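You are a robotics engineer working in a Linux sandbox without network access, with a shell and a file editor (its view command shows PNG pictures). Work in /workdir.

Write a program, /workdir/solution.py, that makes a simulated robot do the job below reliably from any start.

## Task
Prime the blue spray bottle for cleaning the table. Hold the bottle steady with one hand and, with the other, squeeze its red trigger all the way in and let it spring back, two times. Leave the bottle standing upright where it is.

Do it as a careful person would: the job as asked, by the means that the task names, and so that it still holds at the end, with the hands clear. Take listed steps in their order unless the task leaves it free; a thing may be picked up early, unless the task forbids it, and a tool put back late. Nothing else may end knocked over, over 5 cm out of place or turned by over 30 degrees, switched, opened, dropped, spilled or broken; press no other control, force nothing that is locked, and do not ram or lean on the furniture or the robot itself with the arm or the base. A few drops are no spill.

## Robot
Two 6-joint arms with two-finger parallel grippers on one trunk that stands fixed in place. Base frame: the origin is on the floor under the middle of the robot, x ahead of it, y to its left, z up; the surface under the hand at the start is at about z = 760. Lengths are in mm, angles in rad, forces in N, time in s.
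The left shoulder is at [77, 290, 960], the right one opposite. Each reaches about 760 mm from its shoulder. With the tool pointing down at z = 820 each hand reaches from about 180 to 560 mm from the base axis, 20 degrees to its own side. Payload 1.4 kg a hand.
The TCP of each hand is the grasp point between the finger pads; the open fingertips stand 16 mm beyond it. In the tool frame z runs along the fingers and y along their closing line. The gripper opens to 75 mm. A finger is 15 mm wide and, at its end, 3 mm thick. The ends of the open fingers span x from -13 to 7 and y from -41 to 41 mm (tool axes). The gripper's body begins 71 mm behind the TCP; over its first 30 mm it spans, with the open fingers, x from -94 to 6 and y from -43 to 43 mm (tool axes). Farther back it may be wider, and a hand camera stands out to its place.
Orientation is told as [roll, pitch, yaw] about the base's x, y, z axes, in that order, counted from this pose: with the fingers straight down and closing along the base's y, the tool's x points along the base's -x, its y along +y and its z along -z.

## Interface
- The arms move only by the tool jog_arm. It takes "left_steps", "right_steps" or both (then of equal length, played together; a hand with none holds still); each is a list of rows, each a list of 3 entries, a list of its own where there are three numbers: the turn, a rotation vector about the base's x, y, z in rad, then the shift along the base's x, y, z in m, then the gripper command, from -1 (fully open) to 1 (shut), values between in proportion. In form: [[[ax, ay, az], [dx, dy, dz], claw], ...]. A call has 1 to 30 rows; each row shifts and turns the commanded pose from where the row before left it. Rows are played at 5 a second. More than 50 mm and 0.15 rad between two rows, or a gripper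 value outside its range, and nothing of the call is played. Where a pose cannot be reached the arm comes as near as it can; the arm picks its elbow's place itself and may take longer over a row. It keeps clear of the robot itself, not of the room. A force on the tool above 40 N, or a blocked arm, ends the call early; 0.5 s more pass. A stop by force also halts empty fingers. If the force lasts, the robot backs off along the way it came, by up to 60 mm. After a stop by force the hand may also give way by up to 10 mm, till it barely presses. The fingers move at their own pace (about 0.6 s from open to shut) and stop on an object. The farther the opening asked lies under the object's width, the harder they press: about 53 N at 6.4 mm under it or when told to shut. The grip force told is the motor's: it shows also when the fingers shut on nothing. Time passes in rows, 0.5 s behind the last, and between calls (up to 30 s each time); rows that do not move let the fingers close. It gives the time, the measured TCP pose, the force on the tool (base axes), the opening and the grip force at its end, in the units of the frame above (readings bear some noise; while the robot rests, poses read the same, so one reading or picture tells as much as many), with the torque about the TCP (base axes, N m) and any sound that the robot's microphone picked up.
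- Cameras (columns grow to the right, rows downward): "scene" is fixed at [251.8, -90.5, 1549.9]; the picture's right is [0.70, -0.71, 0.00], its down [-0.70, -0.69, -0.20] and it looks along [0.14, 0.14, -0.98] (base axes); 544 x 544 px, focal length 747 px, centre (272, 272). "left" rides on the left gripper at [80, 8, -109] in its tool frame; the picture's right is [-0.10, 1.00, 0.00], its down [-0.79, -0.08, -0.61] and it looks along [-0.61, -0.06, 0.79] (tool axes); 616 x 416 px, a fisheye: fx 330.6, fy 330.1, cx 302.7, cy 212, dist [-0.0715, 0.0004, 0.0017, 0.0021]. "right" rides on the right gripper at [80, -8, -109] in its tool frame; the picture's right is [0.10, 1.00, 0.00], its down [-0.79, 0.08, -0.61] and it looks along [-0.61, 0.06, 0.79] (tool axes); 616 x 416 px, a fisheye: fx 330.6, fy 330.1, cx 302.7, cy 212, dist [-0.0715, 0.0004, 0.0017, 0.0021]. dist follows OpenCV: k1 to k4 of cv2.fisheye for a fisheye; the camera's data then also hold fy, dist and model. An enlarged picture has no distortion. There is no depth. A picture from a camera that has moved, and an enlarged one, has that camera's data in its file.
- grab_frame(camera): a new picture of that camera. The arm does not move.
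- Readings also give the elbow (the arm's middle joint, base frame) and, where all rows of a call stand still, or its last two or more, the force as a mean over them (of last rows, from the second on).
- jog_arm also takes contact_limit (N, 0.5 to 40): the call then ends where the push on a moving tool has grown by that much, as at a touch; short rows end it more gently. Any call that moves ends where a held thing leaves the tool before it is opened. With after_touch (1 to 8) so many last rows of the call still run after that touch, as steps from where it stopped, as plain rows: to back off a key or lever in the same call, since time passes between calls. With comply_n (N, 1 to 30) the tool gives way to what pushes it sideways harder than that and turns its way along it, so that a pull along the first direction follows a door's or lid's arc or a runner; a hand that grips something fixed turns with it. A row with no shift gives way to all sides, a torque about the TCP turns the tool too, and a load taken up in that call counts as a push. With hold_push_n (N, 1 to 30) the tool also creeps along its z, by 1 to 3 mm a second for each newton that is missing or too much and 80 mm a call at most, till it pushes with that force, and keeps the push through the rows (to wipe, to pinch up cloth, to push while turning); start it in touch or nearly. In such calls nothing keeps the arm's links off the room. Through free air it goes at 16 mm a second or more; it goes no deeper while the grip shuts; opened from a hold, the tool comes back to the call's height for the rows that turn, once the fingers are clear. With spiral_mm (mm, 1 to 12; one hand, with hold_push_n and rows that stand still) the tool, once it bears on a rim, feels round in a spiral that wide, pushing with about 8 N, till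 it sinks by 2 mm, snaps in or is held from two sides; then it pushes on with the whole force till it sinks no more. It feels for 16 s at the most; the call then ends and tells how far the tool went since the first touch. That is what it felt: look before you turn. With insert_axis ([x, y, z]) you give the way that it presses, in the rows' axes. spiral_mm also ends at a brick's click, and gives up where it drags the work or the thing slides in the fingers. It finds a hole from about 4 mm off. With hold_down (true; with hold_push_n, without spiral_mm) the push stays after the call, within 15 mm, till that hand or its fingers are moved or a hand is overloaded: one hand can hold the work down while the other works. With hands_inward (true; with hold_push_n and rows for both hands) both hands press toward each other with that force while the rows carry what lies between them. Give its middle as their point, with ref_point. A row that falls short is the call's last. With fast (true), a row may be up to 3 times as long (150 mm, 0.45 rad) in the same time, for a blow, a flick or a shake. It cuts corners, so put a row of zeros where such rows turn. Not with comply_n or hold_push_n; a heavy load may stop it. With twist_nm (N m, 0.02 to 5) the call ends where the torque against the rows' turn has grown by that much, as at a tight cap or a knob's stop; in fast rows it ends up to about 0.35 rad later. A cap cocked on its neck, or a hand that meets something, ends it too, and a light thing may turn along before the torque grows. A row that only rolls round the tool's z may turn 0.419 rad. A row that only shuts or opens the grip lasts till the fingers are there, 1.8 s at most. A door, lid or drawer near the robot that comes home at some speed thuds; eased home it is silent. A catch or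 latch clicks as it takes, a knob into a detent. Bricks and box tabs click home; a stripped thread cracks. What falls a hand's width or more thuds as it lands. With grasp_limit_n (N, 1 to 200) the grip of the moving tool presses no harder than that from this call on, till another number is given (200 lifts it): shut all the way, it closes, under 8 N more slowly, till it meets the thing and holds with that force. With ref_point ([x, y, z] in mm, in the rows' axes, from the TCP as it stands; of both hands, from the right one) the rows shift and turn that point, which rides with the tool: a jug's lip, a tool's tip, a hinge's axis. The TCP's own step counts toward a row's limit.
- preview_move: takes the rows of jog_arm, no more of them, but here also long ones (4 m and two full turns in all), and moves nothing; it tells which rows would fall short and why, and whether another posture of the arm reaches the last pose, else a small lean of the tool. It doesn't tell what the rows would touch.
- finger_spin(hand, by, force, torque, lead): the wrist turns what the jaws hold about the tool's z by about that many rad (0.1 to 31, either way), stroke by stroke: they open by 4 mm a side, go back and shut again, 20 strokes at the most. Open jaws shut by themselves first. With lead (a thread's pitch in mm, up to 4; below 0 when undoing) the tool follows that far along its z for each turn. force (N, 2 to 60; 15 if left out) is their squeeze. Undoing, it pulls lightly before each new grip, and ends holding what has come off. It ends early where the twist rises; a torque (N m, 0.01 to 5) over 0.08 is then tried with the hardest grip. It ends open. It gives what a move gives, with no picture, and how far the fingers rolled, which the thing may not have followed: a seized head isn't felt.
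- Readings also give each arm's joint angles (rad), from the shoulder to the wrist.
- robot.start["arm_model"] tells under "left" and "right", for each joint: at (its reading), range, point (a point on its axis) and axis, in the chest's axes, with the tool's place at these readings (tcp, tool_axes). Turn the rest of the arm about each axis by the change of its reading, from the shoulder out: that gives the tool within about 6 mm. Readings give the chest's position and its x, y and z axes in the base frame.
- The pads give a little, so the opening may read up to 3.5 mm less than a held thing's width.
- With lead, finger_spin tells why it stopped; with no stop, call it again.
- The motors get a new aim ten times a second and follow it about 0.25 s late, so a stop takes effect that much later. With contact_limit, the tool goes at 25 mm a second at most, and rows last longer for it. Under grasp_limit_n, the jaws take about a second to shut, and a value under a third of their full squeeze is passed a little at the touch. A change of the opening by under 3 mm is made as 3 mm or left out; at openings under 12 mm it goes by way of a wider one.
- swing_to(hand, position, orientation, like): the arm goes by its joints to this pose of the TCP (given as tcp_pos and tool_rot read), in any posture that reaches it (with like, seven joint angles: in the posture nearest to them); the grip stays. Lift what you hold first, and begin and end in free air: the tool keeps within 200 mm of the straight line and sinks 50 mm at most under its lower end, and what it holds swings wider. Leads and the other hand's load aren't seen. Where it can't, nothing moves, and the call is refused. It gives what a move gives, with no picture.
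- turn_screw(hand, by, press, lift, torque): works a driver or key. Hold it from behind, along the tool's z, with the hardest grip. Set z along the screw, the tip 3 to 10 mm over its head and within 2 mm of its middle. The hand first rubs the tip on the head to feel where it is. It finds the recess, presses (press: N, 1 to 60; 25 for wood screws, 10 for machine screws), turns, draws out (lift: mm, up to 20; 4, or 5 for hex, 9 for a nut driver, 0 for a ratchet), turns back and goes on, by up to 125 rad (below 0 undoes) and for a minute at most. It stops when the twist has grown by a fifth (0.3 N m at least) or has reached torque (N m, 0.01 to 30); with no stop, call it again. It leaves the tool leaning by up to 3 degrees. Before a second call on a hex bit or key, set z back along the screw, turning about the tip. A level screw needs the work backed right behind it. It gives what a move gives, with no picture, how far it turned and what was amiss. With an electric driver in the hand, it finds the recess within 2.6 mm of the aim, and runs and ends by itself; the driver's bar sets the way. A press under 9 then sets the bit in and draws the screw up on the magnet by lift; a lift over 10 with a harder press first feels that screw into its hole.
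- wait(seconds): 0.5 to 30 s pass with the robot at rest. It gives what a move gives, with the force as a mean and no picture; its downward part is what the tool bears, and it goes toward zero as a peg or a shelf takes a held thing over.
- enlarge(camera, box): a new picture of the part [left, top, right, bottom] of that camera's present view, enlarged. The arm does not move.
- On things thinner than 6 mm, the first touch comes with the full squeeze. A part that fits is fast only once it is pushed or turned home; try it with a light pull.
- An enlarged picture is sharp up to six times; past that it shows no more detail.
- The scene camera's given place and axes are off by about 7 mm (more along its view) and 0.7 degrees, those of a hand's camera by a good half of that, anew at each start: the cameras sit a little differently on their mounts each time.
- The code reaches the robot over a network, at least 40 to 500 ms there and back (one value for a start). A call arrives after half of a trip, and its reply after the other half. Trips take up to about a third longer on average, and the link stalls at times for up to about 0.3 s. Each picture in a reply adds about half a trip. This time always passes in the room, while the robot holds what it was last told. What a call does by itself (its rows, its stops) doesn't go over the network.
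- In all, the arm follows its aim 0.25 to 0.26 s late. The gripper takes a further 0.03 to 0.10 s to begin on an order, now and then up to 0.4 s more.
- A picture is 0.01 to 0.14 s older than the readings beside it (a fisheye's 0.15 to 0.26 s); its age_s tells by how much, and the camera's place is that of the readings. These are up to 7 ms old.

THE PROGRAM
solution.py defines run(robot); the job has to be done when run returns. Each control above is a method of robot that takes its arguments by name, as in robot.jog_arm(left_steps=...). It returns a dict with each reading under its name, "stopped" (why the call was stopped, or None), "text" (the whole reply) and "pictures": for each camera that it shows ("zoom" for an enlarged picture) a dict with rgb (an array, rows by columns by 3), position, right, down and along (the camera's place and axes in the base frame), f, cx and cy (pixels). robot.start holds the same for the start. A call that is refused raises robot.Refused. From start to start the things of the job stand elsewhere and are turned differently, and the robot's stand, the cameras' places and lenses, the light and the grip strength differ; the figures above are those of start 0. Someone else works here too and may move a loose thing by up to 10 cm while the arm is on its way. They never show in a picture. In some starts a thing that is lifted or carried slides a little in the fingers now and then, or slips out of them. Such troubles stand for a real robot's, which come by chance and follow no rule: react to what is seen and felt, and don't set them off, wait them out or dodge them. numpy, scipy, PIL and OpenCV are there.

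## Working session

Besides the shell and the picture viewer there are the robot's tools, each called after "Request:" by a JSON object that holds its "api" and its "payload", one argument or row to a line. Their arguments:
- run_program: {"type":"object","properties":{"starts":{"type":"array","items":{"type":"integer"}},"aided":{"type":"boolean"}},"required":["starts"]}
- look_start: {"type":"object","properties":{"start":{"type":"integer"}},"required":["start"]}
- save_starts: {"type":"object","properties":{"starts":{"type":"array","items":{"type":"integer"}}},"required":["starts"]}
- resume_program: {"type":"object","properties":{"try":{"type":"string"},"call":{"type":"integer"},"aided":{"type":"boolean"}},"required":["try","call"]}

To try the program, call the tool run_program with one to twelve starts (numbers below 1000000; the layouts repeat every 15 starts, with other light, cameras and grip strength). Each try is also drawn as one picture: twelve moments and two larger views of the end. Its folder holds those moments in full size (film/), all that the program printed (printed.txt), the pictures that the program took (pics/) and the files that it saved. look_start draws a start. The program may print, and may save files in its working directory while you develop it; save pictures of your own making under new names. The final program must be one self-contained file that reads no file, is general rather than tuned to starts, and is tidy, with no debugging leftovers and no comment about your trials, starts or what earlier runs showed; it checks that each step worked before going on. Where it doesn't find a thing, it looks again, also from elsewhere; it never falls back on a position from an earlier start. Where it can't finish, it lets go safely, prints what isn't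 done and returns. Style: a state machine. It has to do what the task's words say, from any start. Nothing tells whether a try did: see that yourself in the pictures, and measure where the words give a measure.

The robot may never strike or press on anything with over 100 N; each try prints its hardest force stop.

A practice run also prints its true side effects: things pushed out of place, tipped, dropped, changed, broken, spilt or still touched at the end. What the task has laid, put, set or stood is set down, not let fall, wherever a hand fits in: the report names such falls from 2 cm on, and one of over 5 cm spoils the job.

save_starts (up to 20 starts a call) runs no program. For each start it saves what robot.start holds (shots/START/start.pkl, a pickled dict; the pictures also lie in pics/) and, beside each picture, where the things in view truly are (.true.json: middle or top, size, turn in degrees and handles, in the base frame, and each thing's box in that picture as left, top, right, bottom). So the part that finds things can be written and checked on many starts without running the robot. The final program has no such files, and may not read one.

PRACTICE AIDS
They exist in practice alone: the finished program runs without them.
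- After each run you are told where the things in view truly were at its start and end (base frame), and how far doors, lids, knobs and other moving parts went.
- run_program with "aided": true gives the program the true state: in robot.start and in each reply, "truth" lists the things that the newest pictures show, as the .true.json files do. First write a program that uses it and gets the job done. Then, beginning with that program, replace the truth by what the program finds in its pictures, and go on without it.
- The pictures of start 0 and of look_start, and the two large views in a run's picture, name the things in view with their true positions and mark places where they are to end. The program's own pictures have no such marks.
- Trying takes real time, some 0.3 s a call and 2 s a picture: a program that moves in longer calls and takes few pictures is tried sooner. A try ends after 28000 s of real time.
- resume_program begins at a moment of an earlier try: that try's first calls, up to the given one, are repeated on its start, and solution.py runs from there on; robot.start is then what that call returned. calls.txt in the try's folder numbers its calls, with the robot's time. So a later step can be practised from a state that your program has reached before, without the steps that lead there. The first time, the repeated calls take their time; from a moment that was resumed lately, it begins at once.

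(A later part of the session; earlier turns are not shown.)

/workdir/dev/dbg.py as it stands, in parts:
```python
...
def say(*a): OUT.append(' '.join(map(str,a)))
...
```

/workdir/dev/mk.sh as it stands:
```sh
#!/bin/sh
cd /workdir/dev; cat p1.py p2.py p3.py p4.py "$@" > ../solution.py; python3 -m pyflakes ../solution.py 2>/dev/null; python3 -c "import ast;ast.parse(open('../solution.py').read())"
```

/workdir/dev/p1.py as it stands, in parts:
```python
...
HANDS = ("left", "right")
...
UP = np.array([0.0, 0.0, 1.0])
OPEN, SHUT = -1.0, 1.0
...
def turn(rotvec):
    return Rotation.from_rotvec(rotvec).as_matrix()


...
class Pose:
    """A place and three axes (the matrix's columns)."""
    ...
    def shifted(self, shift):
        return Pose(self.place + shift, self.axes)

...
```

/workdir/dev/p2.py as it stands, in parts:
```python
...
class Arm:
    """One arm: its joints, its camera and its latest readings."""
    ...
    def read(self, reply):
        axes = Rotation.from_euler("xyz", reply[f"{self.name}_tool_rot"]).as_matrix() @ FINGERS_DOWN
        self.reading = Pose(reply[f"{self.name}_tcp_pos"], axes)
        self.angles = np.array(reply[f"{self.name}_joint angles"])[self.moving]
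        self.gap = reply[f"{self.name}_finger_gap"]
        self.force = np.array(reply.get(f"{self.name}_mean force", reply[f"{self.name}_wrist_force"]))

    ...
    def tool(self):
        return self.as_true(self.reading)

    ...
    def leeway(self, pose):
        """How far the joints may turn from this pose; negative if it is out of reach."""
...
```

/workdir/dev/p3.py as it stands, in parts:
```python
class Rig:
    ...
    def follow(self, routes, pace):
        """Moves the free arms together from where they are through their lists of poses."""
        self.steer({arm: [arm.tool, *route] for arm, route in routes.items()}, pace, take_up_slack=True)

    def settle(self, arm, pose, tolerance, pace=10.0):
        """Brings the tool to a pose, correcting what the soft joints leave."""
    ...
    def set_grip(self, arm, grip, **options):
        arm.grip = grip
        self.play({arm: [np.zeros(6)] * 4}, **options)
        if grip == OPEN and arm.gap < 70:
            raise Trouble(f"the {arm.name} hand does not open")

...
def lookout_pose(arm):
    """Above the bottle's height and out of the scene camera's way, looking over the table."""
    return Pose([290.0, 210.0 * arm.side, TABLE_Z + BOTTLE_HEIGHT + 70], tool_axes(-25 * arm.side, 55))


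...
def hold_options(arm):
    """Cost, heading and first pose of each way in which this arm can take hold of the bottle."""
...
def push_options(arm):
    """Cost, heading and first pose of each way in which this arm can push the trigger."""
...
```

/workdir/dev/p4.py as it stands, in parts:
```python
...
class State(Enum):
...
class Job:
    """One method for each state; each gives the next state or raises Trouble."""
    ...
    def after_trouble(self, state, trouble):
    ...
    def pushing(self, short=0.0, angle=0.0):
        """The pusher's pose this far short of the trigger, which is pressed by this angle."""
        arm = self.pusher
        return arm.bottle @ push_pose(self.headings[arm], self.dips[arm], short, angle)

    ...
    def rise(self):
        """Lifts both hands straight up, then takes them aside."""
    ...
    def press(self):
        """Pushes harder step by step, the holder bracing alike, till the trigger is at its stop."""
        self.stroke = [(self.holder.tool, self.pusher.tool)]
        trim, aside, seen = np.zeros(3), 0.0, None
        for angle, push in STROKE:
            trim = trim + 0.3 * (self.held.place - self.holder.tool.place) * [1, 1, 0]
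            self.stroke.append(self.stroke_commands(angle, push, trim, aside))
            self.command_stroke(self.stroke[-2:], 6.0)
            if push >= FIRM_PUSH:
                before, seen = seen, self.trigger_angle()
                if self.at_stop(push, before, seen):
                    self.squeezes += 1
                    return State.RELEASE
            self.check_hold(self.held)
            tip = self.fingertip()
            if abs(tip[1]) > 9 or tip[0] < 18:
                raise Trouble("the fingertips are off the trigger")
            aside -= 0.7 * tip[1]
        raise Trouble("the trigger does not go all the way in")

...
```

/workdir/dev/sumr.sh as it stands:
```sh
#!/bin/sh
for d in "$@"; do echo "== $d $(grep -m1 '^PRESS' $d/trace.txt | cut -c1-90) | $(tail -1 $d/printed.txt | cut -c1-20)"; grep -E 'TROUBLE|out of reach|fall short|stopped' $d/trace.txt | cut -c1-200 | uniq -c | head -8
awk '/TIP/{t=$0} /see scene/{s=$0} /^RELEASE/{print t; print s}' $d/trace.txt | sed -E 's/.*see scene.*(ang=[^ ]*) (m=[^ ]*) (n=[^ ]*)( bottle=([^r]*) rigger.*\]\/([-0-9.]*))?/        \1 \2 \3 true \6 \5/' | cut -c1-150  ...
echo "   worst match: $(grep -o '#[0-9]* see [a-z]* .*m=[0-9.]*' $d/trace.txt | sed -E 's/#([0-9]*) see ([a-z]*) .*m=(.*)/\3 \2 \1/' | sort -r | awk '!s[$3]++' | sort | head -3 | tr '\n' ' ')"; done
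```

```bash
cd /workdir; sh dev/sumr.sh runs/014_*
```

```text
== runs/014_start61 PRESS t=46.6 [80, 160] [6, 4] [ 1.6 -0.6  3.7] [ 0.8  0.3 -0.5] | Done: the trigger wa
   #37 TIP [ 29.4  -3.1 168.8] HOLD [-0.9 -2.6 -0.6  0.3 -0.2 -0.6] F [ -5.  -16.4   2.8] [-0.3 11.2  2.6] 57.8	        ang=22.1 m=0.93 n=/30 true 22.0 [501.0, 201.0, 848.0]/91.0/1
   #59 TIP [ 30.8  -2.1 170.2] HOLD [ 0.3 -2.2 -0.3 -0.5  0.2  0.3] F [ -6.  -18.3   1.8] [-1.5 12.8  4.3] 57.8	        ang=22.0 m=0.96 n=/29 true 22.0 [502.0, 202.0, 849.0]/92.0/2
   worst match: 0.88 scene 58 0.89 scene 36 0.93 scene 38 
== runs/014_start64 PRESS t=42.1 [75, 160] [4, 4] [-2.1 -3.2  0. ] [-1.1  1.3 -1.2] | Done: the trigger wa
   #37 TIP [ 27.8  -2.7 169.9] HOLD [ 0.8 -1.2  0.  -0.3 -0.1  0. ] F [ -6.3 -17.    2.6] [-0.  11.8  1.3] 58.2	        ang=21.8 m=0.93 n=/29 true 22.0 [502.0, 184.0, 849.0]/89.0/1
   #59 TIP [ 31.9  -2.6 167.1] HOLD [-0.6 -2.3  0.4 -0.3  0.2 -0.5] F [ -3.4 -16.2   2. ] [-2.2 12.7 -0.1] 58.2	        ang=21.7 m=0.93 n=/29 true 22.0 [501.0, 183.0, 849.0]/89.0/1
   worst match: 0.92 scene 36 0.93 scene 38 0.93 scene 60 
== runs/014_start66 PRESS t=32.2 [60, 160] [4, 4] [ 1.5  2.5 -0.4] [-0.7 -4.  -1. ] | Done: the trigger wa
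   #34 TIP [ 29.6  -1.8 169.5] HOLD [-0.6 -2.6 -0.2  0.1 -0.1 -0.1] F [ -2.2 -14.3   2.3] [-1.7 11.9  4.8] 58.6	        ang=21.5 m=0.99 n=/25 true 22.0 [502.0, 60.0, 848.0]/91.0/1
   #54 TIP [ 31.3  -2.  167.2] HOLD [ 0.  -2.3  0.1 -0.1  0.  -0.5] F [ -3.9 -15.4   2.7] [-1.9 11.1  2.5] 58.6	        ang=21.4 m=0.99 n=/25 true 22.0 [503.0, 61.0, 849.0]/91.0/1
   worst match: 0.95 left 13 0.97 left 11 0.97 left 9 
== runs/014_start68 PRESS t=46.7 [65, 160] [6, 4] [-3.3  5.7  0.2] [ 1.8  0.1 -0.9] | Done: the trigger wa
   #43 TIP [ 28.2  -3.7 169.5] HOLD [-0.8 -3.2  0.6  0.2  0.1 -0.2] F [ -4.2 -15.    0.5] [ 0.6 10.4  0.8] 58.8	        ang=22.0 m=0.98 n=/28 true 22.0 [501.0, 93.0, 849.0]/90.0/1
   #59 TIP [ 27.8  -2.5 168.6] HOLD [ 0.1 -2.2  0.8  0.4  1.2  0.1] F [ -7.3 -17.1   2.3] [ 2.4 12.3  0.2] 59.1	        ang=22.1 m=0.98 n=/28 true 22.0 [502.0, 96.0, 849.0]/91.0/2
   worst match: 0.93 left 18 0.96 left 15 0.96 left 9 
== runs/014_start70 PRESS t=41.0 [50, 160] [8, 4] [ 7.6 -2.8  0.7] [ 1.3 -2.4 -0.5] | Done: the trigger wa
   #34 TIP [ 34.7  -0.8 167.2] HOLD [-0.4 -2.2 -0.3 -0.2 -0.9 -1. ] F [  1.3 -14.3  -1.8] [-2.3 13.6  7.5] 57.5	        ang=22.3 m=0.95 n=/27 true 22.0 [350.0, -50.0, 849.0]/89.0/1
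   #52 TIP [ 34.   -1.7 169.1] HOLD [-0.9 -1.6  0.  -0.  -0.3 -0. ] F [ -1.7 -13.4   0.4] [-0.6 14.   7.1] 57.5	        ang=22.5 m=0.93 n=/27 true 22.0 [349.0, -49.0, 849.0]/90.0/1
   worst match: 0.91 scene 6 0.92 left 15 0.92 left 9 
== runs/014_start72 PRESS t=39.8 [55, 160] [8, 4] [ 6.6 -1.6  1.9] [-0.1 -0.7 -2. ] | Done: the trigger wa
   #38 TIP [ 33.4  -0.7 169.1] HOLD [-0.9 -2.6  0.2 -0.3 -0.9 -1. ] F [  0.9 -12.7  -2.3] [-3.5 12.2  5.8] 57.6	        ang=22.1 m=0.96 n=/28 true 22.0 [368.0, 1.0, 848.0]/91.0/0
   #59 TIP [ 33.   -2.2 170.3] HOLD [-1.7 -2.4  0.7  0.1 -0.4 -0.2] F [ -0.8 -14.2   2.2] [-3.2 13.9  3.4] 57.6	        ang=21.9 m=0.90 n=/24 true 22.0 [368.0, 2.0, 848.0]/92.0/0
   worst match: 0.88 scene 56 0.89 scene 58 0.89 scene 63 
== runs/014_start73 PRESS t=33.8 [65, 160] [4, 4] [1.6 3.8 2.2] [ 0.1  4.8 -0.1] | Done: the trigger wa
   #35 TIP [ 29.3  -3.1 168.2] HOLD [-1.4 -3.6  0.   0.4 -0.  -0.9] F [  0.2 -11.9   1.3] [-3.7  9.8  1.6] 58.3	        ang=22.5 m=0.98 n=/32 true 22.0 [501.0, 58.0, 848.0]/89.0/1
   #59 TIP [ 29.6  -2.5 169.1] HOLD [-0.3 -2.7 -0.2  0.3 -0.2 -0.1] F [ -4.9 -15.5   3.3] [-0.  11.8  2.5] 58.6	        ang=22.4 m=0.98 n=/34 true 22.0 [502.0, 61.0, 848.0]/90.0/1
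   worst match: 0.89 left 14 0.94 left 11 0.95 right 47 
== runs/014_start74 PRESS t=38.8 [50, 160] [10, 4] [ 0.4  0.6 -0.6] [ 0.1 -2.2 -1. ] | Done: the trigger wa
   #38 TIP [ 30.9  -1.9 170.3] HOLD [ 0.3 -1.1  0.3 -0.2 -0.  -0.3] F [ -4.  -14.8   1.8] [ 0.8 13.7  2.4] 57.6	        ang=22.8 m=0.88 n=/15 true 22.0 [366.0, 52.0, 849.0]/90.0/1
   #58 TIP [ 33.4  -1.9 167.9] HOLD [-0.9 -1.5  0.6 -0.1 -0.1 -0.5] F [ -3.9 -15.3   1. ] [-0.6 14.4  0.8] 57.6	        ang=22.5 m=0.88 n=/16 true 22.0 [365.0, 52.0, 849.0]/89.0/1
   worst match: 0.88 scene 20 0.88 scene 39 0.88 scene 59 
```

View /workdir/runs/014_start70/film.png

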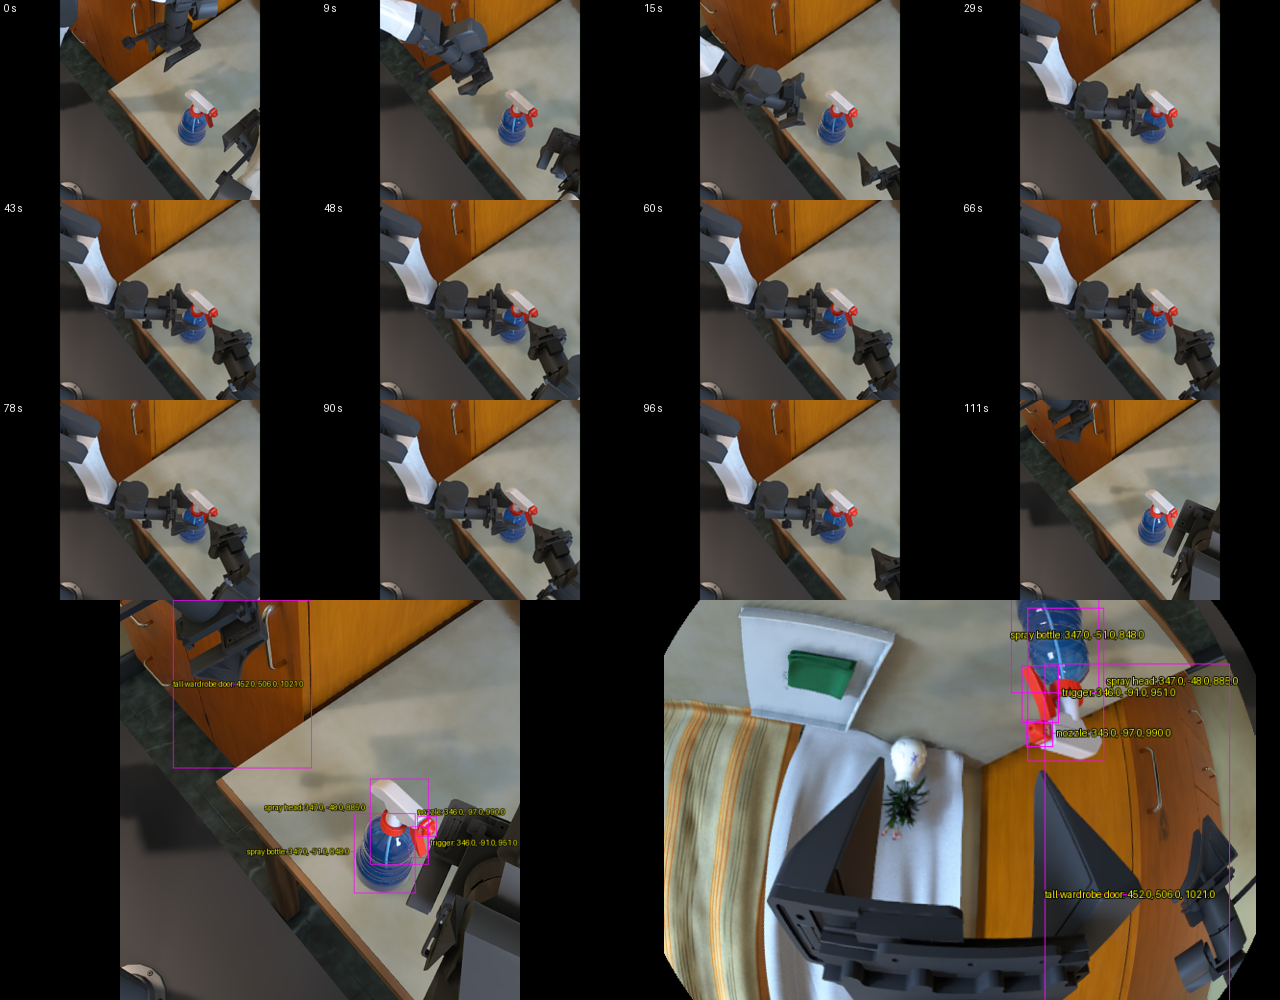

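```bash
cd /workdir/dev; python3 - <<'EOF'
s=open('p4.py').read()
s=s.replace("            aside -= 0.7 * tip[1]\n","            aside -= 0.7 * (tip[1] - np.clip(tip[1], -1.5, 1.5))\n")
open('p4.py','w').write(s)
s=open('p3.py').read()
s=s.replace("[290.0, 210.0 * arm.side","[290.0, 240.0 * arm.side")
open('p3.py','w').write(s)
EOF
cat > plan3.py <<'EOF'
import os;os.environ['OPENBLAS_NUM_THREADS']='1'
exec(''.join(open(f'p{i}.py').read() for i in (1,2,3,4)))
import pickle,sys
from multiprocessing import Pool
s=pickle.load(open('../shots/0/start.pkl','rb'));A=[Arm(n,s) for n in HANDS]
def one(a):
    x,y,yaw=a;b=Pose([x,y,760],turn([0,0,np.radians(yaw)]))
    for arm in A: arm.bottle=b
    for h,p in permutations(A):
        P=list(push_options(p));H=P and list(hold_options(h))
        if H:
            H=min(H,key=lambda o:o[0]);P=min(P,key=lambda o:o[0]);return f"{h.name[0]}{H[1]:+d}/{P[1]:+d}"
    return '-'
if __name__=='__main__':
  print([round(a.leeway(lookout_pose(a)),2) for a in A])
  with Pool(2) as pool:
    ys=list(range(300,-201,-50));print('   ',*[f'{y:>10}' for y in ys])
    for x in (720,660,600,500,420,360,330,300,270): print(x,*[f'{r:>10}' for r in pool.map(one,[(x,y,-90) for y in ys])])
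    yaws=list(range(-180,180,30));print('        ',*[f'{y:>10}' for y in yaws])
    for x,y in((400,0),(500,0),(600,0),(500,150)): print(x,f'{y:4}',*[f'{r:>10}' for r in pool.map(one,[(x,y,w) for w in yaws])])
EOF
time python3 plan3.py
```

```text
[np.float64(0.41), np.float64(0.41)]
           300        250        200        150        100         50          0        -50       -100       -150       -200
720          -          -          -          -  l+75/+145  l+70/+155  l+65/+160  l+65/+160  l+60/+155          -          -
660          -          -  l+80/+150  l+75/+160  l+75/+160  l+70/+160  l+65/+160  l+60/+160  l+60/+160  l+60/+160          -
600          -  l+85/+160  l+80/+160  l+75/+160  l+70/+160  l+65/+160  l+60/+160  l+60/+160  l+60/+160  l+60/+160  l+60/+155
500  l+90/+160  l+85/+160  l+85/+160  l+75/+160  l+65/+160  l+60/+160  l+60/+160  l+60/+160  l+60/+160  l+60/+160  l+60/+155
420  l+80/+160  l+85/+160  l+85/+160  l+90/+160  l+75/+160  l+60/+160  l+60/+160  l+60/+160  l+60/+160  l+60/+160  l+60/+150
360  l+50/+160  l+40/+160  l+35/+160  l+35/+160  l+50/+160  l+50/+160  l+50/+160  l+50/+160  l+55/+160  l+55/+155  l+55/+145
330          -  l+40/+160  l+30/+160          -  l+30/+160  l+40/+160  l+40/+160  l+40/+160  l+40/+160  l+40/+160  l+30/+150
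300          -          -          -          -          -          -  l+30/+160  l+30/+160  l+30/+160  l+30/+160  l+30/+150
270          -          -          -          -          -          -          -          -          -          -          -
               -180       -150       -120        -90        -60        -30          0         30         60         90        120        150
400    0  l+90/+165  l+90/+160  l+80/+160  l+60/+160  l+60/+155          -          -          -  r-60/-155  r-60/-160  r-80/-160  r-90/-160
500    0  l+90/+160  l+90/+160  l+85/+160  l+60/+160  l+60/+150          -          -          -  r-60/-150  r-60/-160  r-85/-160  r-90/-160
600    0  l+90/+160  l+90/+160  l+90/+160  l+60/+160          -          -          -          -          -  r-60/-160  r-90/-160  r-90/-160
500  150  r-90/-160  l+90/+160  l+90/+160  l+75/+160  l+60/+160          -          -          -          -  r-60/-160  r-75/-160  r-90/-160
real	2m22.626s
user	4m12.936s
sys	0m0.234s
```

```bash
cd /workdir/dev; cat > gen.py <<'EOF'

# ---- development only: displace the bottle first, then run the job from a stale estimate
MODES={(450,5):(70,70,20,'stale'),(538,0):(0,-100,-25,'blind'),(404,-50):(70,-70,0,'blind'),(610,0):(30,80,0,'stale'),
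       (500,58):(-95,0,-20,'noscene'),(426,50):(90,0,-15,'hands'),(431,0):(0,0,0,'presstrouble'),(500,90):(0,-90,25,'blindlate'),(413,0):(0,0,0,'offtrigger'),(500,57):(0,0,0,'nosceneatall')}
def _run(robot):
    c=next(t for t in robot.start['truth'] if t['name']=='spray bottle')['centre']
    dx,dy,yaw,mode=MODES[round(c[0]),round(c[1])];say('MODE',mode)
    job,state=Job(robot),State.CALIBRATE
    rig=job.rig
    if dx or dy or yaw:
        while state is not State.AIM: state=getattr(job,state.value)()
        H,P=job.holder,job.pusher
        rig.follow({P:[P.tool.shifted([0,-30,130]),lookout_pose(P)]},25.)
        a=H.tool;goal=Pose(a.place+[dx,dy,0],turn(np.radians(yaw)*UP)@a.axes)
        back=lambda p,d,l:p.shifted(-d*p.axes[:,2]*[1,1,0]+l*UP)
        for dip in range(0,12,2):
            g=Pose(goal.place,goal.axes@turn([0,-np.radians(dip),0]))
        rig.follow({H:[a.shifted(12*UP),goal.shifted(12*UP)]},12.);rig.follow({H:[goal.shifted(-1*UP)]},3.)
        rig.set_grip(H,OPEN);rig.follow({H:[back(H.tool,45,5)]},10.)
        t=H.tool;rig.follow({H:[Pose(back(t,45,35).place,turn(0.3*t.axes[:,1])@t.axes)]},10.);H.trail=[]
        job.rise();job.risen=False;state=State.STAGE;say('DISPLACED')
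    if mode=='blind':
        n=[2];wm=job.was_moved
        def w():
            n[0]-=1
            return False if n[0]>=0 else wm()
        job.was_moved=w
    if mode=='blindlate':
        n=[1];wm=job.was_moved
        def w():
            n[0]-=1
            return False if n[0]>=0 else wm()
        job.was_moved=w
    if mode in('noscene','hands'):
        n=[1 if mode=='noscene' else 4];fa=job.find_from_above
        def f():
            n[0]-=1
            return None if n[0]>=0 else fa()
        job.find_from_above=f;state=State.LOCATE
    if mode=='nosceneatall':
        rig.sight_from_above=lambda *a,**k:None
    if mode=='presstrouble':
        n=[4];ft=job.fingertip
        def f():
            n[0]-=1
            return np.zeros(3) if n[0]==0 else ft()
        job.fingertip=f
    if mode=='offtrigger':
        n=[1];pr=job.press
        def f():
            n[0]-=1
            if n[0]==0:
                job.pusher.bottle=job.pusher.bottle.shifted([-11,0,0]);rig.settle(job.pusher,job.pushing(5),2.)
            return pr()
        job.press=f
    while state is not State.DONE:
        try: state=getattr(job,state.value)()
        except (Trouble,robot.Refused) as trouble: state=job.after_trouble(state,trouble)
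EOF
sh mk.sh dbg.py gen.py
```

```text
(no output)
```

Request:
{"api": "run_program", "payload": {
  "starts": [75,77,80,84,81,82,78,83,86,88],
  "aided": true
}}

```text
start 75: the program ran to its end; ended at 175 s after 100 calls; force stops 0; side effects: spray bottle was pushed out of place; picture: runs/015_start75/film.png
truly, at the start (base frame, mm): spray bottle middle [450.0, 5.0, 848.0], turned 90.0 degrees; trigger middle [450.0, -35.0, 951.0], turned to -0.0 degrees (shut 0.0, open 22.0); spray head middle [450.0, 7.0, 885.0], turned 90.0 degrees; nozzle middle [450.0, -42.0, 990.0], turned to 0.0 degrees (shut 0.0, open 90.0); microfibre cloth middle [628.0, -201.0, 775.0], its own corners [[572.0, -138.0, 768.0], [569.0, -147.0, 774.0], [561.0, -149.0, 780.0], [577.0, -137.0, 785.0]], 28% lying open; tray middle [663.0, -235.0, 772.0], turned -90.0 degrees
truly, at the end (base frame, mm): spray bottle middle [520.0, 81.0, 848.0], turned 109.0 degrees; trigger middle [533.0, 42.0, 951.0], turned to -0.0 degrees (shut 0.0, open 22.0); spray head middle [519.0, 83.0, 885.0], turned 109.0 degrees; nozzle middle [535.0, 36.0, 990.0], turned to 0.0 degrees (shut 0.0, open 90.0); tall wardrobe door middle [402.0, 606.0, 1021.0], turned to 0.0 degrees (shut 0.0, open 100.0); microfibre cloth middle [628.0, -201.0, 775.0], its own corners [[572.0, -138.0, 768.0], [569.0, -147.0, 774.0], [561.0, -149.0, 780.0], [577.0, -137.0, 785.0]], 28% lying open
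truly, parts that move: trigger turns from 0 (shut) to 22 (open) degrees: -0 at the start, -0 to 22 on the way, -0 at the end; nozzle turns from 0 (shut) to 90 (open) degrees: 0 at the start, 0 to 0 on the way, 0 at the end; tall wardrobe door turns from 0 (shut) to 100 (open) degrees: 0 at the start, 0 to 0 on the way, 0 at the end
Done: the trigger was squeezed 2 times and the bottle stands upright.

start 77: the program ran to its end; ended at 149 s after 94 calls; force stops 0; side effects: spray bottle was pushed out of place; picture: runs/015_start77/film.png
truly, at the start (base frame, mm): spray bottle middle [538.0, 0.0, 848.0], turned 90.0 degrees; trigger middle [538.0, -40.0, 951.0], turned to -0.0 degrees (shut 0.0, open 22.0); nozzle middle [538.0, -47.0, 990.0], turned to 0.0 degrees (shut 0.0, open 90.0); spray head middle [538.0, 2.0, 885.0], turned 90.0 degrees; microfibre cloth middle [628.0, -251.0, 775.0], its own corners [[572.0, -188.0, 768.0], [569.0, -197.0, 774.0], [561.0, -199.0, 780.0], [577.0, -187.0, 785.0]], 28% lying open; tall wardrobe door middle [402.0, 556.0, 1021.0], turned to 0.0 degrees (shut 0.0, open 100.0)
truly, at the end (base frame, mm): spray bottle middle [531.0, -96.0, 848.0], turned 69.0 degrees; trigger middle [517.0, -134.0, 951.0], turned to -0.0 degrees (shut 0.0, open 22.0); nozzle middle [514.0, -140.0, 990.0], turned to 0.0 degrees (shut 0.0, open 90.0); spray head middle [532.0, -94.0, 885.0], turned 69.0 degrees; tall wardrobe door middle [402.0, 556.0, 1021.0], turned to 0.0 degrees (shut 0.0, open 100.0)
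truly, parts that move: trigger turns from 0 (shut) to 22 (open) degrees: -0 at the start, -0 to 22 on the way, -0 at the end; nozzle turns from 0 (shut) to 90 (open) degrees: 0 at the start, 0 to 0 on the way, 0 at the end; tall wardrobe door turns from 0 (shut) to 100 (open) degrees: 0 at the start, 0 to 0 on the way, 0 at the end
approach: the bottle is not where it was
Done: the trigger was squeezed 2 times and the bottle stands upright.

start 80: the program ran to its end; ended at 155 s after 99 calls; force stops 0; side effects: spray bottle was pushed out of place; picture: runs/015_start80/film.png
truly, at the start (base frame, mm): spray bottle middle [404.0, -50.0, 848.0], turned 90.0 degrees; trigger middle [404.0, -90.0, 951.0], turned to -0.0 degrees (shut 0.0, open 22.0); nozzle middle [404.0, -97.0, 990.0], turned to 0.0 degrees (shut 0.0, open 90.0); spray head middle [404.0, -48.0, 885.0], turned 90.0 degrees; tall wardrobe door middle [502.0, 506.0, 1021.0], turned to 0.0 degrees (shut 0.0, open 100.0)
truly, at the end (base frame, mm): spray bottle middle [478.0, -119.0, 848.0], turned 90.0 degrees; trigger middle [478.0, -160.0, 951.0], turned to -0.0 degrees (shut 0.0, open 22.0); nozzle middle [478.0, -166.0, 990.0], turned to 0.0 degrees (shut 0.0, open 90.0); spray head middle [478.0, -117.0, 885.0], turned 90.0 degrees; tall wardrobe door middle [502.0, 506.0, 1021.0], turned to 0.0 degrees (shut 0.0, open 100.0)
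truly, parts that move: trigger turns from 0 (shut) to 22 (open) degrees: -0 at the start, -0 to 22 on the way, -0 at the end; nozzle turns from 0 (shut) to 90 (open) degrees: 0 at the start, 0 to 0 on the way, 0 at the end; tall wardrobe door turns from 0 (shut) to 100 (open) degrees: 0 at the start, 0 to 0 on the way, 0 at the end
approach: the bottle is not where it was
Done: the trigger was squeezed 2 times and the bottle stands upright.

start 84: the program ran to its end; ended at 197 s after 117 calls; force stops 0; side effects: spray bottle was pushed out of place; picture: runs/015_start84/film.png
truly, at the start (base frame, mm): spray bottle middle [610.0, 0.0, 848.0], turned 90.0 degrees; trigger middle [610.0, -40.0, 951.0], turned to -0.0 degrees (shut 0.0, open 22.0); spray head middle [610.0, 2.0, 885.0], turned 90.0 degrees; nozzle middle [610.0, -47.0, 990.0], turned to 0.0 degrees (shut 0.0, open 90.0); microfibre cloth middle [678.0, -251.0, 775.0], its own corners [[622.0, -188.0, 768.0], [619.0, -197.0, 774.0], [611.0, -199.0, 780.0], [627.0, -187.0, 785.0]], 28% lying open
truly, at the end (base frame, mm): spray bottle middle [634.0, 79.0, 848.0], turned 83.0 degrees; trigger middle [630.0, 39.0, 951.0], turned to -0.0 degrees (shut 0.0, open 22.0); tall wardrobe door middle [452.0, 556.0, 1021.0], turned to 0.0 degrees (shut 0.0, open 100.0); spray head middle [635.0, 82.0, 885.0], turned 83.0 degrees; nozzle middle [629.0, 33.0, 990.0], turned to 0.0 degrees (shut 0.0, open 90.0)
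truly, parts that move: trigger turns from 0 (shut) to 22 (open) degrees: -0 at the start, -0 to 22 on the way, -0 at the end; nozzle turns from 0 (shut) to 90 (open) degrees: 0 at the start, 0 to 0 on the way, 0 at the end; tall wardrobe door turns from 0 (shut) to 100 (open) degrees: 0 at the start, 0 to 0 on the way, 0 at the end
Done: the trigger was squeezed 2 times and the bottle stands upright.

start 81: the program crashed; ended at 35 s after 20 calls; force stops 0; side effects: spray bottle was pushed out of place; spray bottle is still touched; picture: runs/015_start81/film.png
truly, at the start (base frame, mm): spray bottle middle [500.0, 58.0, 848.0], turned 90.0 degrees; trigger middle [500.0, 18.0, 951.0], turned to -0.0 degrees (shut 0.0, open 22.0); nozzle middle [500.0, 11.0, 990.0], turned to 0.0 degrees (shut 0.0, open 90.0); spray head middle [500.0, 60.0, 885.0], turned 90.0 degrees; tall wardrobe door middle [452.0, 506.0, 1021.0], turned to 0.0 degrees (shut 0.0, open 100.0)
truly, at the end (base frame, mm): spray bottle middle [427.0, 60.0, 848.0], turned 76.0 degrees; trigger middle [418.0, 21.0, 951.0], turned to -0.0 degrees (shut 0.0, open 22.0); spray head middle [428.0, 62.0, 885.0], turned 76.0 degrees; nozzle middle [417.0, 15.0, 991.0], turned to 0.0 degrees (shut 0.0, open 90.0)
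truly, parts that move: trigger turns from 0 (shut) to 22 (open) degrees: -0 at the start, -0 to -0 on the way, -0 at the end; nozzle turns from 0 (shut) to 90 (open) degrees: 0 at the start, 0 to 0 on the way, 0 at the end; tall wardrobe door turns from 0 (shut) to 100 (open) degrees: 0 at the start, 0 to 0 on the way, 0 at the end
Traceback (most recent call last):
  File "solution.py", line 1083, in run
    try: _run(SPY)
         ~~~~^^^^^
  File "solution.py", line 1103, in _run
    rig.follow({H:[a.shifted(12*UP),goal.shifted(12*UP)]},12.);rig.follow({H:[goal.shifted(-1*UP)]},3.)
    ~~~~~~~~~~^^^^^^^^^^^^^^^^^^^^^^^^^^^^^^^^^^^^^^^^^^^^^^^^
  File "solution.py", line 1057, in F2
    try: _F(s,routes,pace)
         ~~^^^^^^^^^^^^^^^
  File "solution.py", line 561, in follow
    self.steer({arm: [arm.tool, *route] for arm, route in routes.items()}, pace, take_up_slack=True)
    ~~~~~~~~~~^^^^^^^^^^^^^^^^^^^^^^^^^^^^^^^^^^^^^^^^^^^^^^^^^^^^^^^^^^^^^^^^^^^^^^^^^^^^^^^^^^^^^^
  File "solution.py", line 557, in steer
    self.play(motions)
    ~~~~~~~~~^^^^^^^^^
  File "solution.py", line 544, in play
    raise Trouble("a pose was out of reach")
<run_path>.Trouble: a pose was out of reach

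start 82: the program ran to its end; ended at 138 s after 92 calls; force stops 0; side effects: spray bottle was pushed out of place; picture: runs/015_start82/film.png
truly, at the start (base frame, mm): spray bottle middle [426.0, 50.0, 848.0], turned 90.0 degrees; trigger middle [426.0, 10.0, 951.0], turned to -0.0 degrees (shut 0.0, open 22.0); nozzle middle [426.0, 3.0, 990.0], turned to 0.0 degrees (shut 0.0, open 90.0); spray head middle [426.0, 52.0, 885.0], turned 90.0 degrees; tall wardrobe door middle [452.0, 606.0, 1021.0], turned to 0.0 degrees (shut 0.0, open 100.0); microfibre cloth middle [678.0, -201.0, 775.0], its own corners [[622.0, -138.0, 768.0], [619.0, -147.0, 774.0], [611.0, -149.0, 780.0], [627.0, -137.0, 785.0]], 28% lying open
truly, at the end (base frame, mm): spray bottle middle [511.0, 44.0, 848.0], turned 71.0 degrees; trigger middle [498.0, 5.0, 951.0], turned to -0.0 degrees (shut 0.0, open 22.0); spray head middle [512.0, 46.0, 885.0], turned 71.0 degrees; nozzle middle [496.0, -1.0, 990.0], turned to 0.0 degrees (shut 0.0, open 90.0); tall wardrobe door middle [452.0, 606.0, 1021.0], turned to 0.0 degrees (shut 0.0, open 100.0)
truly, parts that move: trigger turns from 0 (shut) to 22 (open) degrees: -0 at the start, -0 to 22 on the way, -0 at the end; nozzle turns from 0 (shut) to 90 (open) degrees: 0 at the start, 0 to 0 on the way, 0 at the end; tall wardrobe door turns from 0 (shut) to 100 (open) degrees: 0 at the start, 0 to 0 on the way, 0 at the end
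Done: the trigger was squeezed 2 times and the bottle stands upright.

start 78: the program ran to its end; ended at 140 s after 97 calls; force stops 0; side effects: none; picture: runs/015_start78/film.png
truly, at the start (base frame, mm): spray bottle middle [431.0, 0.0, 848.0], turned 90.0 degrees; trigger middle [431.0, -40.0, 951.0], turned to -0.0 degrees (shut 0.0, open 22.0); spray head middle [431.0, 2.0, 885.0], turned 90.0 degrees; nozzle middle [431.0, -47.0, 990.0], turned to 0.0 degrees (shut 0.0, open 90.0); tall wardrobe door middle [452.0, 556.0, 1021.0], turned to 0.0 degrees (shut 0.0, open 100.0)
truly, at the end (base frame, mm): spray bottle middle [433.0, 8.0, 848.0], turned 97.0 degrees; trigger middle [438.0, -32.0, 951.0], turned to -0.0 degrees (shut 0.0, open 22.0); nozzle middle [439.0, -38.0, 990.0], turned to 0.0 degrees (shut 0.0, open 90.0); spray head middle [433.0, 11.0, 885.0], turned 97.0 degrees; tall wardrobe door middle [452.0, 556.0, 1021.0], turned to 0.0 degrees (shut 0.0, open 100.0)
truly, parts that move: trigger turns from 0 (shut) to 22 (open) degrees: -0 at the start, -0 to 22 on the way, -0 at the end; nozzle turns from 0 (shut) to 90 (open) degrees: 0 at the start, 0 to 0 on the way, 0 at the end; tall wardrobe door turns from 0 (shut) to 100 (open) degrees: 0 at the start, 0 to 0 on the way, 0 at the end
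press: the fingertips are off the trigger
Done: the trigger was squeezed 2 times and the bottle stands upright.

start 83: the program ran to its end; ended at 149 s after 97 calls; force stops 0; side effects: spray bottle was pushed out of place; picture: runs/015_start83/film.png
truly, at the start (base frame, mm): spray bottle middle [500.0, 90.0, 848.0], turned 90.0 degrees; trigger middle [500.0, 50.0, 951.0], turned to -0.0 degrees (shut 0.0, open 22.0); spray head middle [500.0, 92.0, 885.0], turned 90.0 degrees; nozzle middle [500.0, 43.0, 990.0], turned to 0.0 degrees (shut 0.0, open 90.0); tall wardrobe door middle [452.0, 556.0, 1021.0], turned to 0.0 degrees (shut 0.0, open 100.0); microfibre cloth middle [678.0, -251.0, 775.0], its own corners [[622.0, -188.0, 768.0], [619.0, -197.0, 774.0], [611.0, -199.0, 780.0], [627.0, -187.0, 785.0]], 28% lying open
truly, at the end (base frame, mm): spray bottle middle [516.0, 14.0, 848.0], turned 123.0 degrees; trigger middle [538.0, -20.0, 951.0], turned to -0.0 degrees (shut 0.0, open 22.0); spray head middle [515.0, 16.0, 885.0], turned 123.0 degrees; nozzle middle [542.0, -25.0, 990.0], turned to 0.0 degrees (shut 0.0, open 90.0); tall wardrobe door middle [452.0, 556.0, 1021.0], turned to 0.0 degrees (shut 0.0, open 100.0)
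truly, parts that move: trigger turns from 0 (shut) to 22 (open) degrees: -0 at the start, -0 to 22 on the way, -0 at the end; nozzle turns from 0 (shut) to 90 (open) degrees: 0 at the start, 0 to 0 on the way, 0 at the end; tall wardrobe door turns from 0 (shut) to 100 (open) degrees: 0 at the start, 0 to 0 on the way, 0 at the end
Done: the trigger was squeezed 2 times and the bottle stands upright.

start 86: the program ran to its end; ended at 154 s after 99 calls; force stops 0; side effects: none; picture: runs/015_start86/film.png
truly, at the start (base frame, mm): spray bottle middle [413.0, 0.0, 848.0], turned 90.0 degrees; trigger middle [413.0, -40.0, 951.0], turned to -0.0 degrees (shut 0.0, open 22.0); nozzle middle [413.0, -47.0, 990.0], turned to 0.0 degrees (shut 0.0, open 90.0); spray head middle [413.0, 2.0, 885.0], turned 90.0 degrees
truly, at the end (base frame, mm): spray bottle middle [410.0, -5.0, 848.0], turned 89.0 degrees; trigger middle [409.0, -45.0, 951.0], turned to -0.0 degrees (shut 0.0, open 22.0); nozzle middle [409.0, -51.0, 990.0], turned to 0.0 degrees (shut 0.0, open 90.0); spray head middle [410.0, -2.0, 885.0], turned 89.0 degrees; tall wardrobe door middle [502.0, 556.0, 1021.0], turned to 0.0 degrees (shut 0.0, open 100.0)
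truly, parts that move: trigger turns from 0 (shut) to 22 (open) degrees: -0 at the start, -0 to 22 on the way, -0 at the end; nozzle turns from 0 (shut) to 90 (open) degrees: 0 at the start, 0 to 0 on the way, 0 at the end; tall wardrobe door turns from 0 (shut) to 100 (open) degrees: 0 at the start, 0 to 0 on the way, 0 at the end
press: the fingertips are off the trigger
Done: the trigger was squeezed 2 times and the bottle stands upright.

start 88: the program ran to its end; ended at 68 s after 33 calls; force stops 0; side effects: none; picture: runs/015_start88/film.png
truly, at the start (base frame, mm): spray bottle middle [500.0, 57.0, 848.0], turned 90.0 degrees; trigger middle [500.0, 17.0, 951.0], turned to -0.0 degrees (shut 0.0, open 22.0); nozzle middle [500.0, 10.0, 990.0], turned to 0.0 degrees (shut 0.0, open 90.0); spray head middle [500.0, 59.0, 885.0], turned 90.0 degrees; microfibre cloth middle [678.0, -301.0, 775.0], its own corners [[622.0, -238.0, 768.0], [619.0, -247.0, 774.0], [611.0, -249.0, 780.0], [627.0, -237.0, 785.0]], 28% lying open; tall wardrobe door middle [452.0, 506.0, 1021.0], turned to 0.0 degrees (shut 0.0, open 100.0); tray middle [713.0, -335.0, 772.0], turned -90.0 degrees
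truly, at the end (base frame, mm): spray bottle middle [500.0, 57.0, 848.0], turned 90.0 degrees; trigger middle [500.0, 17.0, 951.0], turned to -0.0 degrees (shut 0.0, open 22.0); spray head middle [500.0, 59.0, 885.0], turned 90.0 degrees; tall wardrobe door middle [452.0, 506.0, 1021.0], turned to 0.0 degrees (shut 0.0, open 100.0); nozzle middle [500.0, 10.0, 990.0], turned to 0.0 degrees (shut 0.0, open 90.0)
truly, parts that move: trigger turns from 0 (shut) to 22 (open) degrees: -0 at the start, -0 to -0 on the way, -0 at the end; nozzle turns from 0 (shut) to 90 (open) degrees: 0 at the start, 0 to 0 on the way, 0 at the end; tall wardrobe door turns from 0 (shut) to 100 (open) degrees: 0 at the start, 0 to 0 on the way, 0 at the end
locate: no camera sees the bottle
locate: no camera sees the bottle
locate: no camera sees the bottle
locate: no camera sees the bottle
locate: no camera sees the bottle
locate: no camera sees the bottle
Not done: the trigger was squeezed 0 of 2 times.
```

```bash
cd /workdir; sh dev/sumr.sh runs/015_start{75,77,80,84,82,78,83,86}; cut -c1-200 runs/015_start88/trace.txt | head -30; ls runs/015_start88/pics | grep png | tr '\n' ' '
```

```text
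== runs/015_start75 PRESS t=101.2 [60, 160] [4, 4] [-0.4 -3.9  1.9] [ 1.2 -0.7  1.7] | Done: the trigger wa
   #70 TIP [ 26.6  -1.  171.6] HOLD [-0.3 -1.6 -0.1 -0.2 -0.2 -0.1] F [  6.6 -11.8   1.4] [-8.5 11.1  5. ] 58.3	        ang=21.9 m=0.97 n=/28 true 22.0 [521.0, 81.0, 848.0]/109.0/1
   #89 TIP [ 28.8  -3.3 170.2] HOLD [-1.5 -2.5 -0.2  0.1 -0.  -0.6] F [  4.8 -13.5   2.5] [-5.1 10.7  2.4] 58.3	        ang=22.1 m=0.97 n=/27 true 22.0 [520.0, 81.0, 848.0]/109.0/0
   worst match: 0.00 scene 30 0.92 left 16 0.93 scene 32 
== runs/015_start77 PRESS t=83.6 [70, 160] [4, 4] [ 0.8  2.6 -0.9] [ 0.7 -1.8 -1.5] | Done: the trigger wa
      1 TROUBLE State.APPROACH the bottle is not where it was
   #64 TIP [ 29.3  -2.3 167.2] HOLD [-1.9 -3.2 -0.3  0.3 -0.2 -0.5] F [ -3.9 -11.2   0.4] [-0.4  9.8  3.5] 58.1	        ang=22.6 m=0.93 n=/25 true 22.0 [534.0, -96.0, 849.0]/73.0/1
   #83 TIP [ 29.9  -4.3 169.7] HOLD [-0.6 -1.7 -0.1  0.1 -0.3  0.2] F [ -7.4 -12.8   1.6] [ 2.1 11.7  3.5] 58.1	        ang=22.5 m=0.91 n=/24 true 22.0 [535.0, -92.0, 849.0]/70.0/2
   worst match: 0.00 scene 31 0.58 left 28 0.88 left 42 
== runs/015_start80 PRESS t=91.4 [65, 160] [4, 4] [ 1.1 -0.4  0.2] [2.5 4.7 2.5] | Done: the trigger wa
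      1 TROUBLE State.APPROACH the bottle is not where it was
   #70 TIP [ 31.8  -0.2 170.6] HOLD [-1.8 -2.9 -0.1  0.4 -0.3 -0.5] F [  5.7 -13.    0.7] [-5.3 11.2  4.1] 58.6	        ang=21.2 m=0.99 n=/31 true 22.0 [477.0, -119.0, 848.0]/90.0/1
   #88 TIP [ 32.   -0.9 170.6] HOLD [-1.8 -2.5  0.6  0.1 -0.2 -0.7] F [  1.2 -13.2  -0.7] [-2.6 13.8  1.9] 58.6	        ang=21.0 m=0.99 n=/32 true 22.0 [478.0, -117.0, 849.0]/90.0/1
   worst match: 0.70 left 32 0.88 left 15 0.95 right 52 
== runs/015_start84 PRESS t=107.0 [70, 160] [4, 4] [-0.3 -0.2  1.9] [-0.9  0.6 -1.5] | Done: the trigger wa
   #76 TIP [ 24.7  -6.2 168.8] HOLD [ 0.  -1.2 -0.4  0.1 -0.   0.1] F [ -6.3 -14.6   1.7] [-1.9 10.2  3. ] 58.5	        ang=21.9 m=0.92 n=/29 true 22.0 [638.0, 82.0, 849.0]/86.0/2
   #105 TIP [ 29.1  -4.5 170.6] HOLD [-1.8 -3.  -0.2 -0.1 -0.2 -0.7] F [ -0.5 -14.3   1.8] [-0.6 11.6  2.4] 57.8	        ang=26.4 m=0.88 n=/20 true 22.0 [636.0, 82.0, 849.0]/83.0/2
   worst match: 0.88 scene 106 0.92 scene 77 0.93 scene 104 
== runs/015_start82 PRESS t=78.1 [75, 160] [4, 4] [0.3 2.  3.4] [ 1.8 -0.3 -2.4] | Done: the trigger wa
   #62 TIP [ 32.5  -3.9 169. ] HOLD [-0.6 -3.   0.   0.4 -0.2 -0.2] F [ -7.4 -14.2   1.9] [ 2.3 11.6  2.9] 57.8	        ang=21.8 m=0.97 n=/35 true 22.0 [516.0, 49.0, 849.0]/73.0/1
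   #81 TIP [ 31.6  -3.4 170.1] HOLD [-0.8 -2.7  0.7 -0.5  0.3 -0.5] F [ -7.5 -14.2   1.9] [ 4.5 10.6  0.8] 57.8	        ang=21.6 m=0.97 n=/37 true 22.0 [516.0, 50.0, 849.0]/72.0/2
   worst match: 0.91 left 42 0.92 scene 92 0.93 left 9 
== runs/015_start78 PRESS t=31.1 [60, 160] [6, 4] [-0.3  2.3  1.4] [-3.  -3.5 -0.8] | Done: the trigger wa
      1 TROUBLE State.PRESS the fingertips are off the trigger
   #68 TIP [ 30.9  -0.9 168. ] HOLD [-0.9 -2.7  0.3 -0.1 -0.1 -0.7] F [  0.1 -12.3   2.4] [-4.5  9.9  0.5] 58.0	        ang=22.2 m=0.96 n=/26 true 22.0 [434.0, 8.0, 848.0]/96.0/0
   #86 TIP [ 32.3  -1.7 169.7] HOLD [-1.6 -2.6  0.6  0.1  0.2 -0.7] F [  2.5 -13.2   0.7] [-3.7 12.2  1.1] 58.0	        ang=22.2 m=0.96 n=/25 true 22.0 [434.0, 9.0, 848.0]/97.0/0
   worst match: 0.93 right 52 0.95 left 13 0.96 scene 2 
== runs/015_start83 PRESS t=80.1 [60, 150] [4, 4] [-4.1  0.9 -0.9] [-1.1 -1.7 -1.4] | Done: the trigger wa
   #64 TIP [ 31.8   1.  173. ] HOLD [ 0.3 -2.8  0.1  0.1  0.1 -0.2] F [11.5 -9.5  0.1] [-9.1  8.3  2.1] 58.5	        ang=21.5 m=0.97 n=/26 true 22.0 [513.0, 5.0, 848.0]/120.0/1
   #85 TIP [ 30.5  -0.9 175.7] HOLD [-0.7 -1.8  1.1  0.1  0.3 -0.8] F [  8.4 -11.4   0.4] [-6.3 10.3  3.9] 58.6	        ang=21.4 m=0.99 n=/26 true 22.0 [513.0, 8.0, 849.0]/120.0/1
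   worst match: 0.00 scene 28 0.87 left 38 0.90 left 40 
== runs/015_start86 PRESS t=40.3 [60, 160] [6, 4] [ 2.1 -0.5 -1.4] [-0.9  0.3 -2.1] | Done: the trigger wa
      1 TROUBLE State.PRESS the fingertips are off the trigger
   #72 TIP [ 30.3  -3.8 167.6] HOLD [-1.3 -3.5  0.2  0.1 -0.3 -1. ] F [  0.5 -12.3  -1.4] [-3.2 10.4  5. ] 58.7	        ang=22.3 m=0.96 n=/24 true 22.0 [410.0, -6.0, 848.0]/88.0/1
   #88 TIP [ 32.7  -3.8 169.4] HOLD [-1.7 -2.6  0.3  0.2 -0.1 -0.6] F [  0.1 -14.2   1.2] [-1.8 12.8  2.3] 58.7	        ang=22.3 m=0.96 n=/24 true 22.0 [411.0, -4.0, 848.0]/88.0/0
   worst match: 0.60 scene 2 0.91 left 49 0.93 left 13 
MODE nosceneatall
CALIBRATE t=0 [] [] [0. 0. 0.] [0. 0. 0.]
LOCATE t=0 [] [] [0. 0. 0.] [0. 0. 0.]
RISE t=0 [] [] [0. 0. 0.] [0. 0. 0.]
   #2 t=5.6 left at [ 290.9  241.1 1071. ] err [0.9 1.1 0. ] [ 0.3 -0.   0.5] F [ 1.9 -1.1  3.3] gap 75.0
   #2 t=5.6 right at [ 290.1 -241.8 1071.9] err [ 0.1 -1.8  0.9] [-0.2 -0.  -0. ] F [0.9 1.4 3.2] gap 75.0
LOCATE t=5.6 [] [] [0. 0. 0.] [0. 0. 0.]
   #5 see left d=[ -5.6 -45.   37.3] rot=[-23.2   6.   -1.3] ang=0.0 m=0.00 n=/0 
   #5 see left d=[ -4.2 -46.3  36.6] rot=[-20.6   5.6  -3.9] ang=0.0 m=0.00 n=/0 
   #5 see left d=[ -5.2 -45.2  37.2] rot=[-23.9   6.1   0.2] ang=0.0 m=0.00 n=/0 
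   #7 see right d=[ 28.7  38.1 -13.3] rot=[-14.8   4.4   1.7] ang=0.0 m=0.42 n=/12 
   #7 see right d=[13.7 20.9 -1.1] rot=[-4.3  2.   1.1] ang=0.0 m=0.43 n=/5 
   #7 see right d=[ 4.8 10.   0.1] rot=[-16.3  12.4   6.5] ang=0.0 m=0.47 n=/5 
TROUBLE State.LOCATE no camera sees the bottle
WITHDRAW t=5.6 [] [] [0. 0. 0.] [0. 0. 0.]
RISE t=5.6 [] [] [0. 0. 0.] [0. 0. 0.]
   #8 t=14.6 left at [ 290.   238.6 1070.8] err [ 0.  -1.4 -0.2] [-0.4  0.1 -0.5] F [ 1.4 -0.6  1.9] gap 75.0
   #8 t=14.6 right at [ 290.1 -239.7 1071.1] err [0.1 0.3 0.1] [-0.2 -0.   0.1] F [ 2.  -1.1  2.6] gap 75.0
LOCATE t=14.6 [] [] [0. 0. 0.] [0. 0. 0.]
   #11 see left d=[  6.5 -58.3  30.9] rot=[-15.9  -0.3 -17.7] ang=0.0 m=0.30 n=/0 
   #11 see left d=[  2.4 -54.5  32.9] rot=[-18.    0.4 -16.1] ang=0.0 m=0.28 n=/0 
   #11 see left d=[  1.1 -53.6  33.4] rot=[-17.7   0.2 -16.6] ang=0.0 m=0.27 n=/0 
TROUBLE State.LOCATE no camera sees the bottle
WITHDRAW t=14.6 [] [] [0. 0. 0.] [0. 0. 0.]
RISE t=14.6 [] [] [0. 0. 0.] [0. 0. 0.]
   #13 t=23.6 left at [ 290.3  239.7 1070.4] err [ 0.3 -0.3 -0.6] [-0.1 -0.1 -0.4] F [1.4 0.5 1.2] gap 75.0
   #13 t=23.6 right at [ 290.  -239.5 1070.9] err [ 0.   0.5 -0.1] [0.5 0.2 0.2] F [-0.2  1.3 -0. ] gap 75.0
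LOCATE t=23.6 [] [] [0. 0. 0.] [0. 0. 0.]
   #16 see left d=[-11.8 -43.5  37.4] rot=[ -6.7 -12.   -7.3] ang=0.0 m=0.00 n=/0 
   #16 see left d=[-14.4 -39.7  40.7] rot=[-27.6   2.1 -18.8] ang=0.0 m=0.34 n=/0 
000_left.png 000_right.png 000_scene.png 001_scene.png 003_scene.png 004_left.png 005_zoom.png 006_right.png 007_zoom.png 010_scene.png 011_left.png 012_zoom.png 013_right.png 016_scene.png 017_left.png 018_zoom.png 019_right.png 022_scene.png 023_left.png 024_zoom.png 025_right.png 028_scene.png 029_left.png 030_zoom.png 031_right.png 034_scene.png 035_left.png 036_zoom.png 038_right.png 
```

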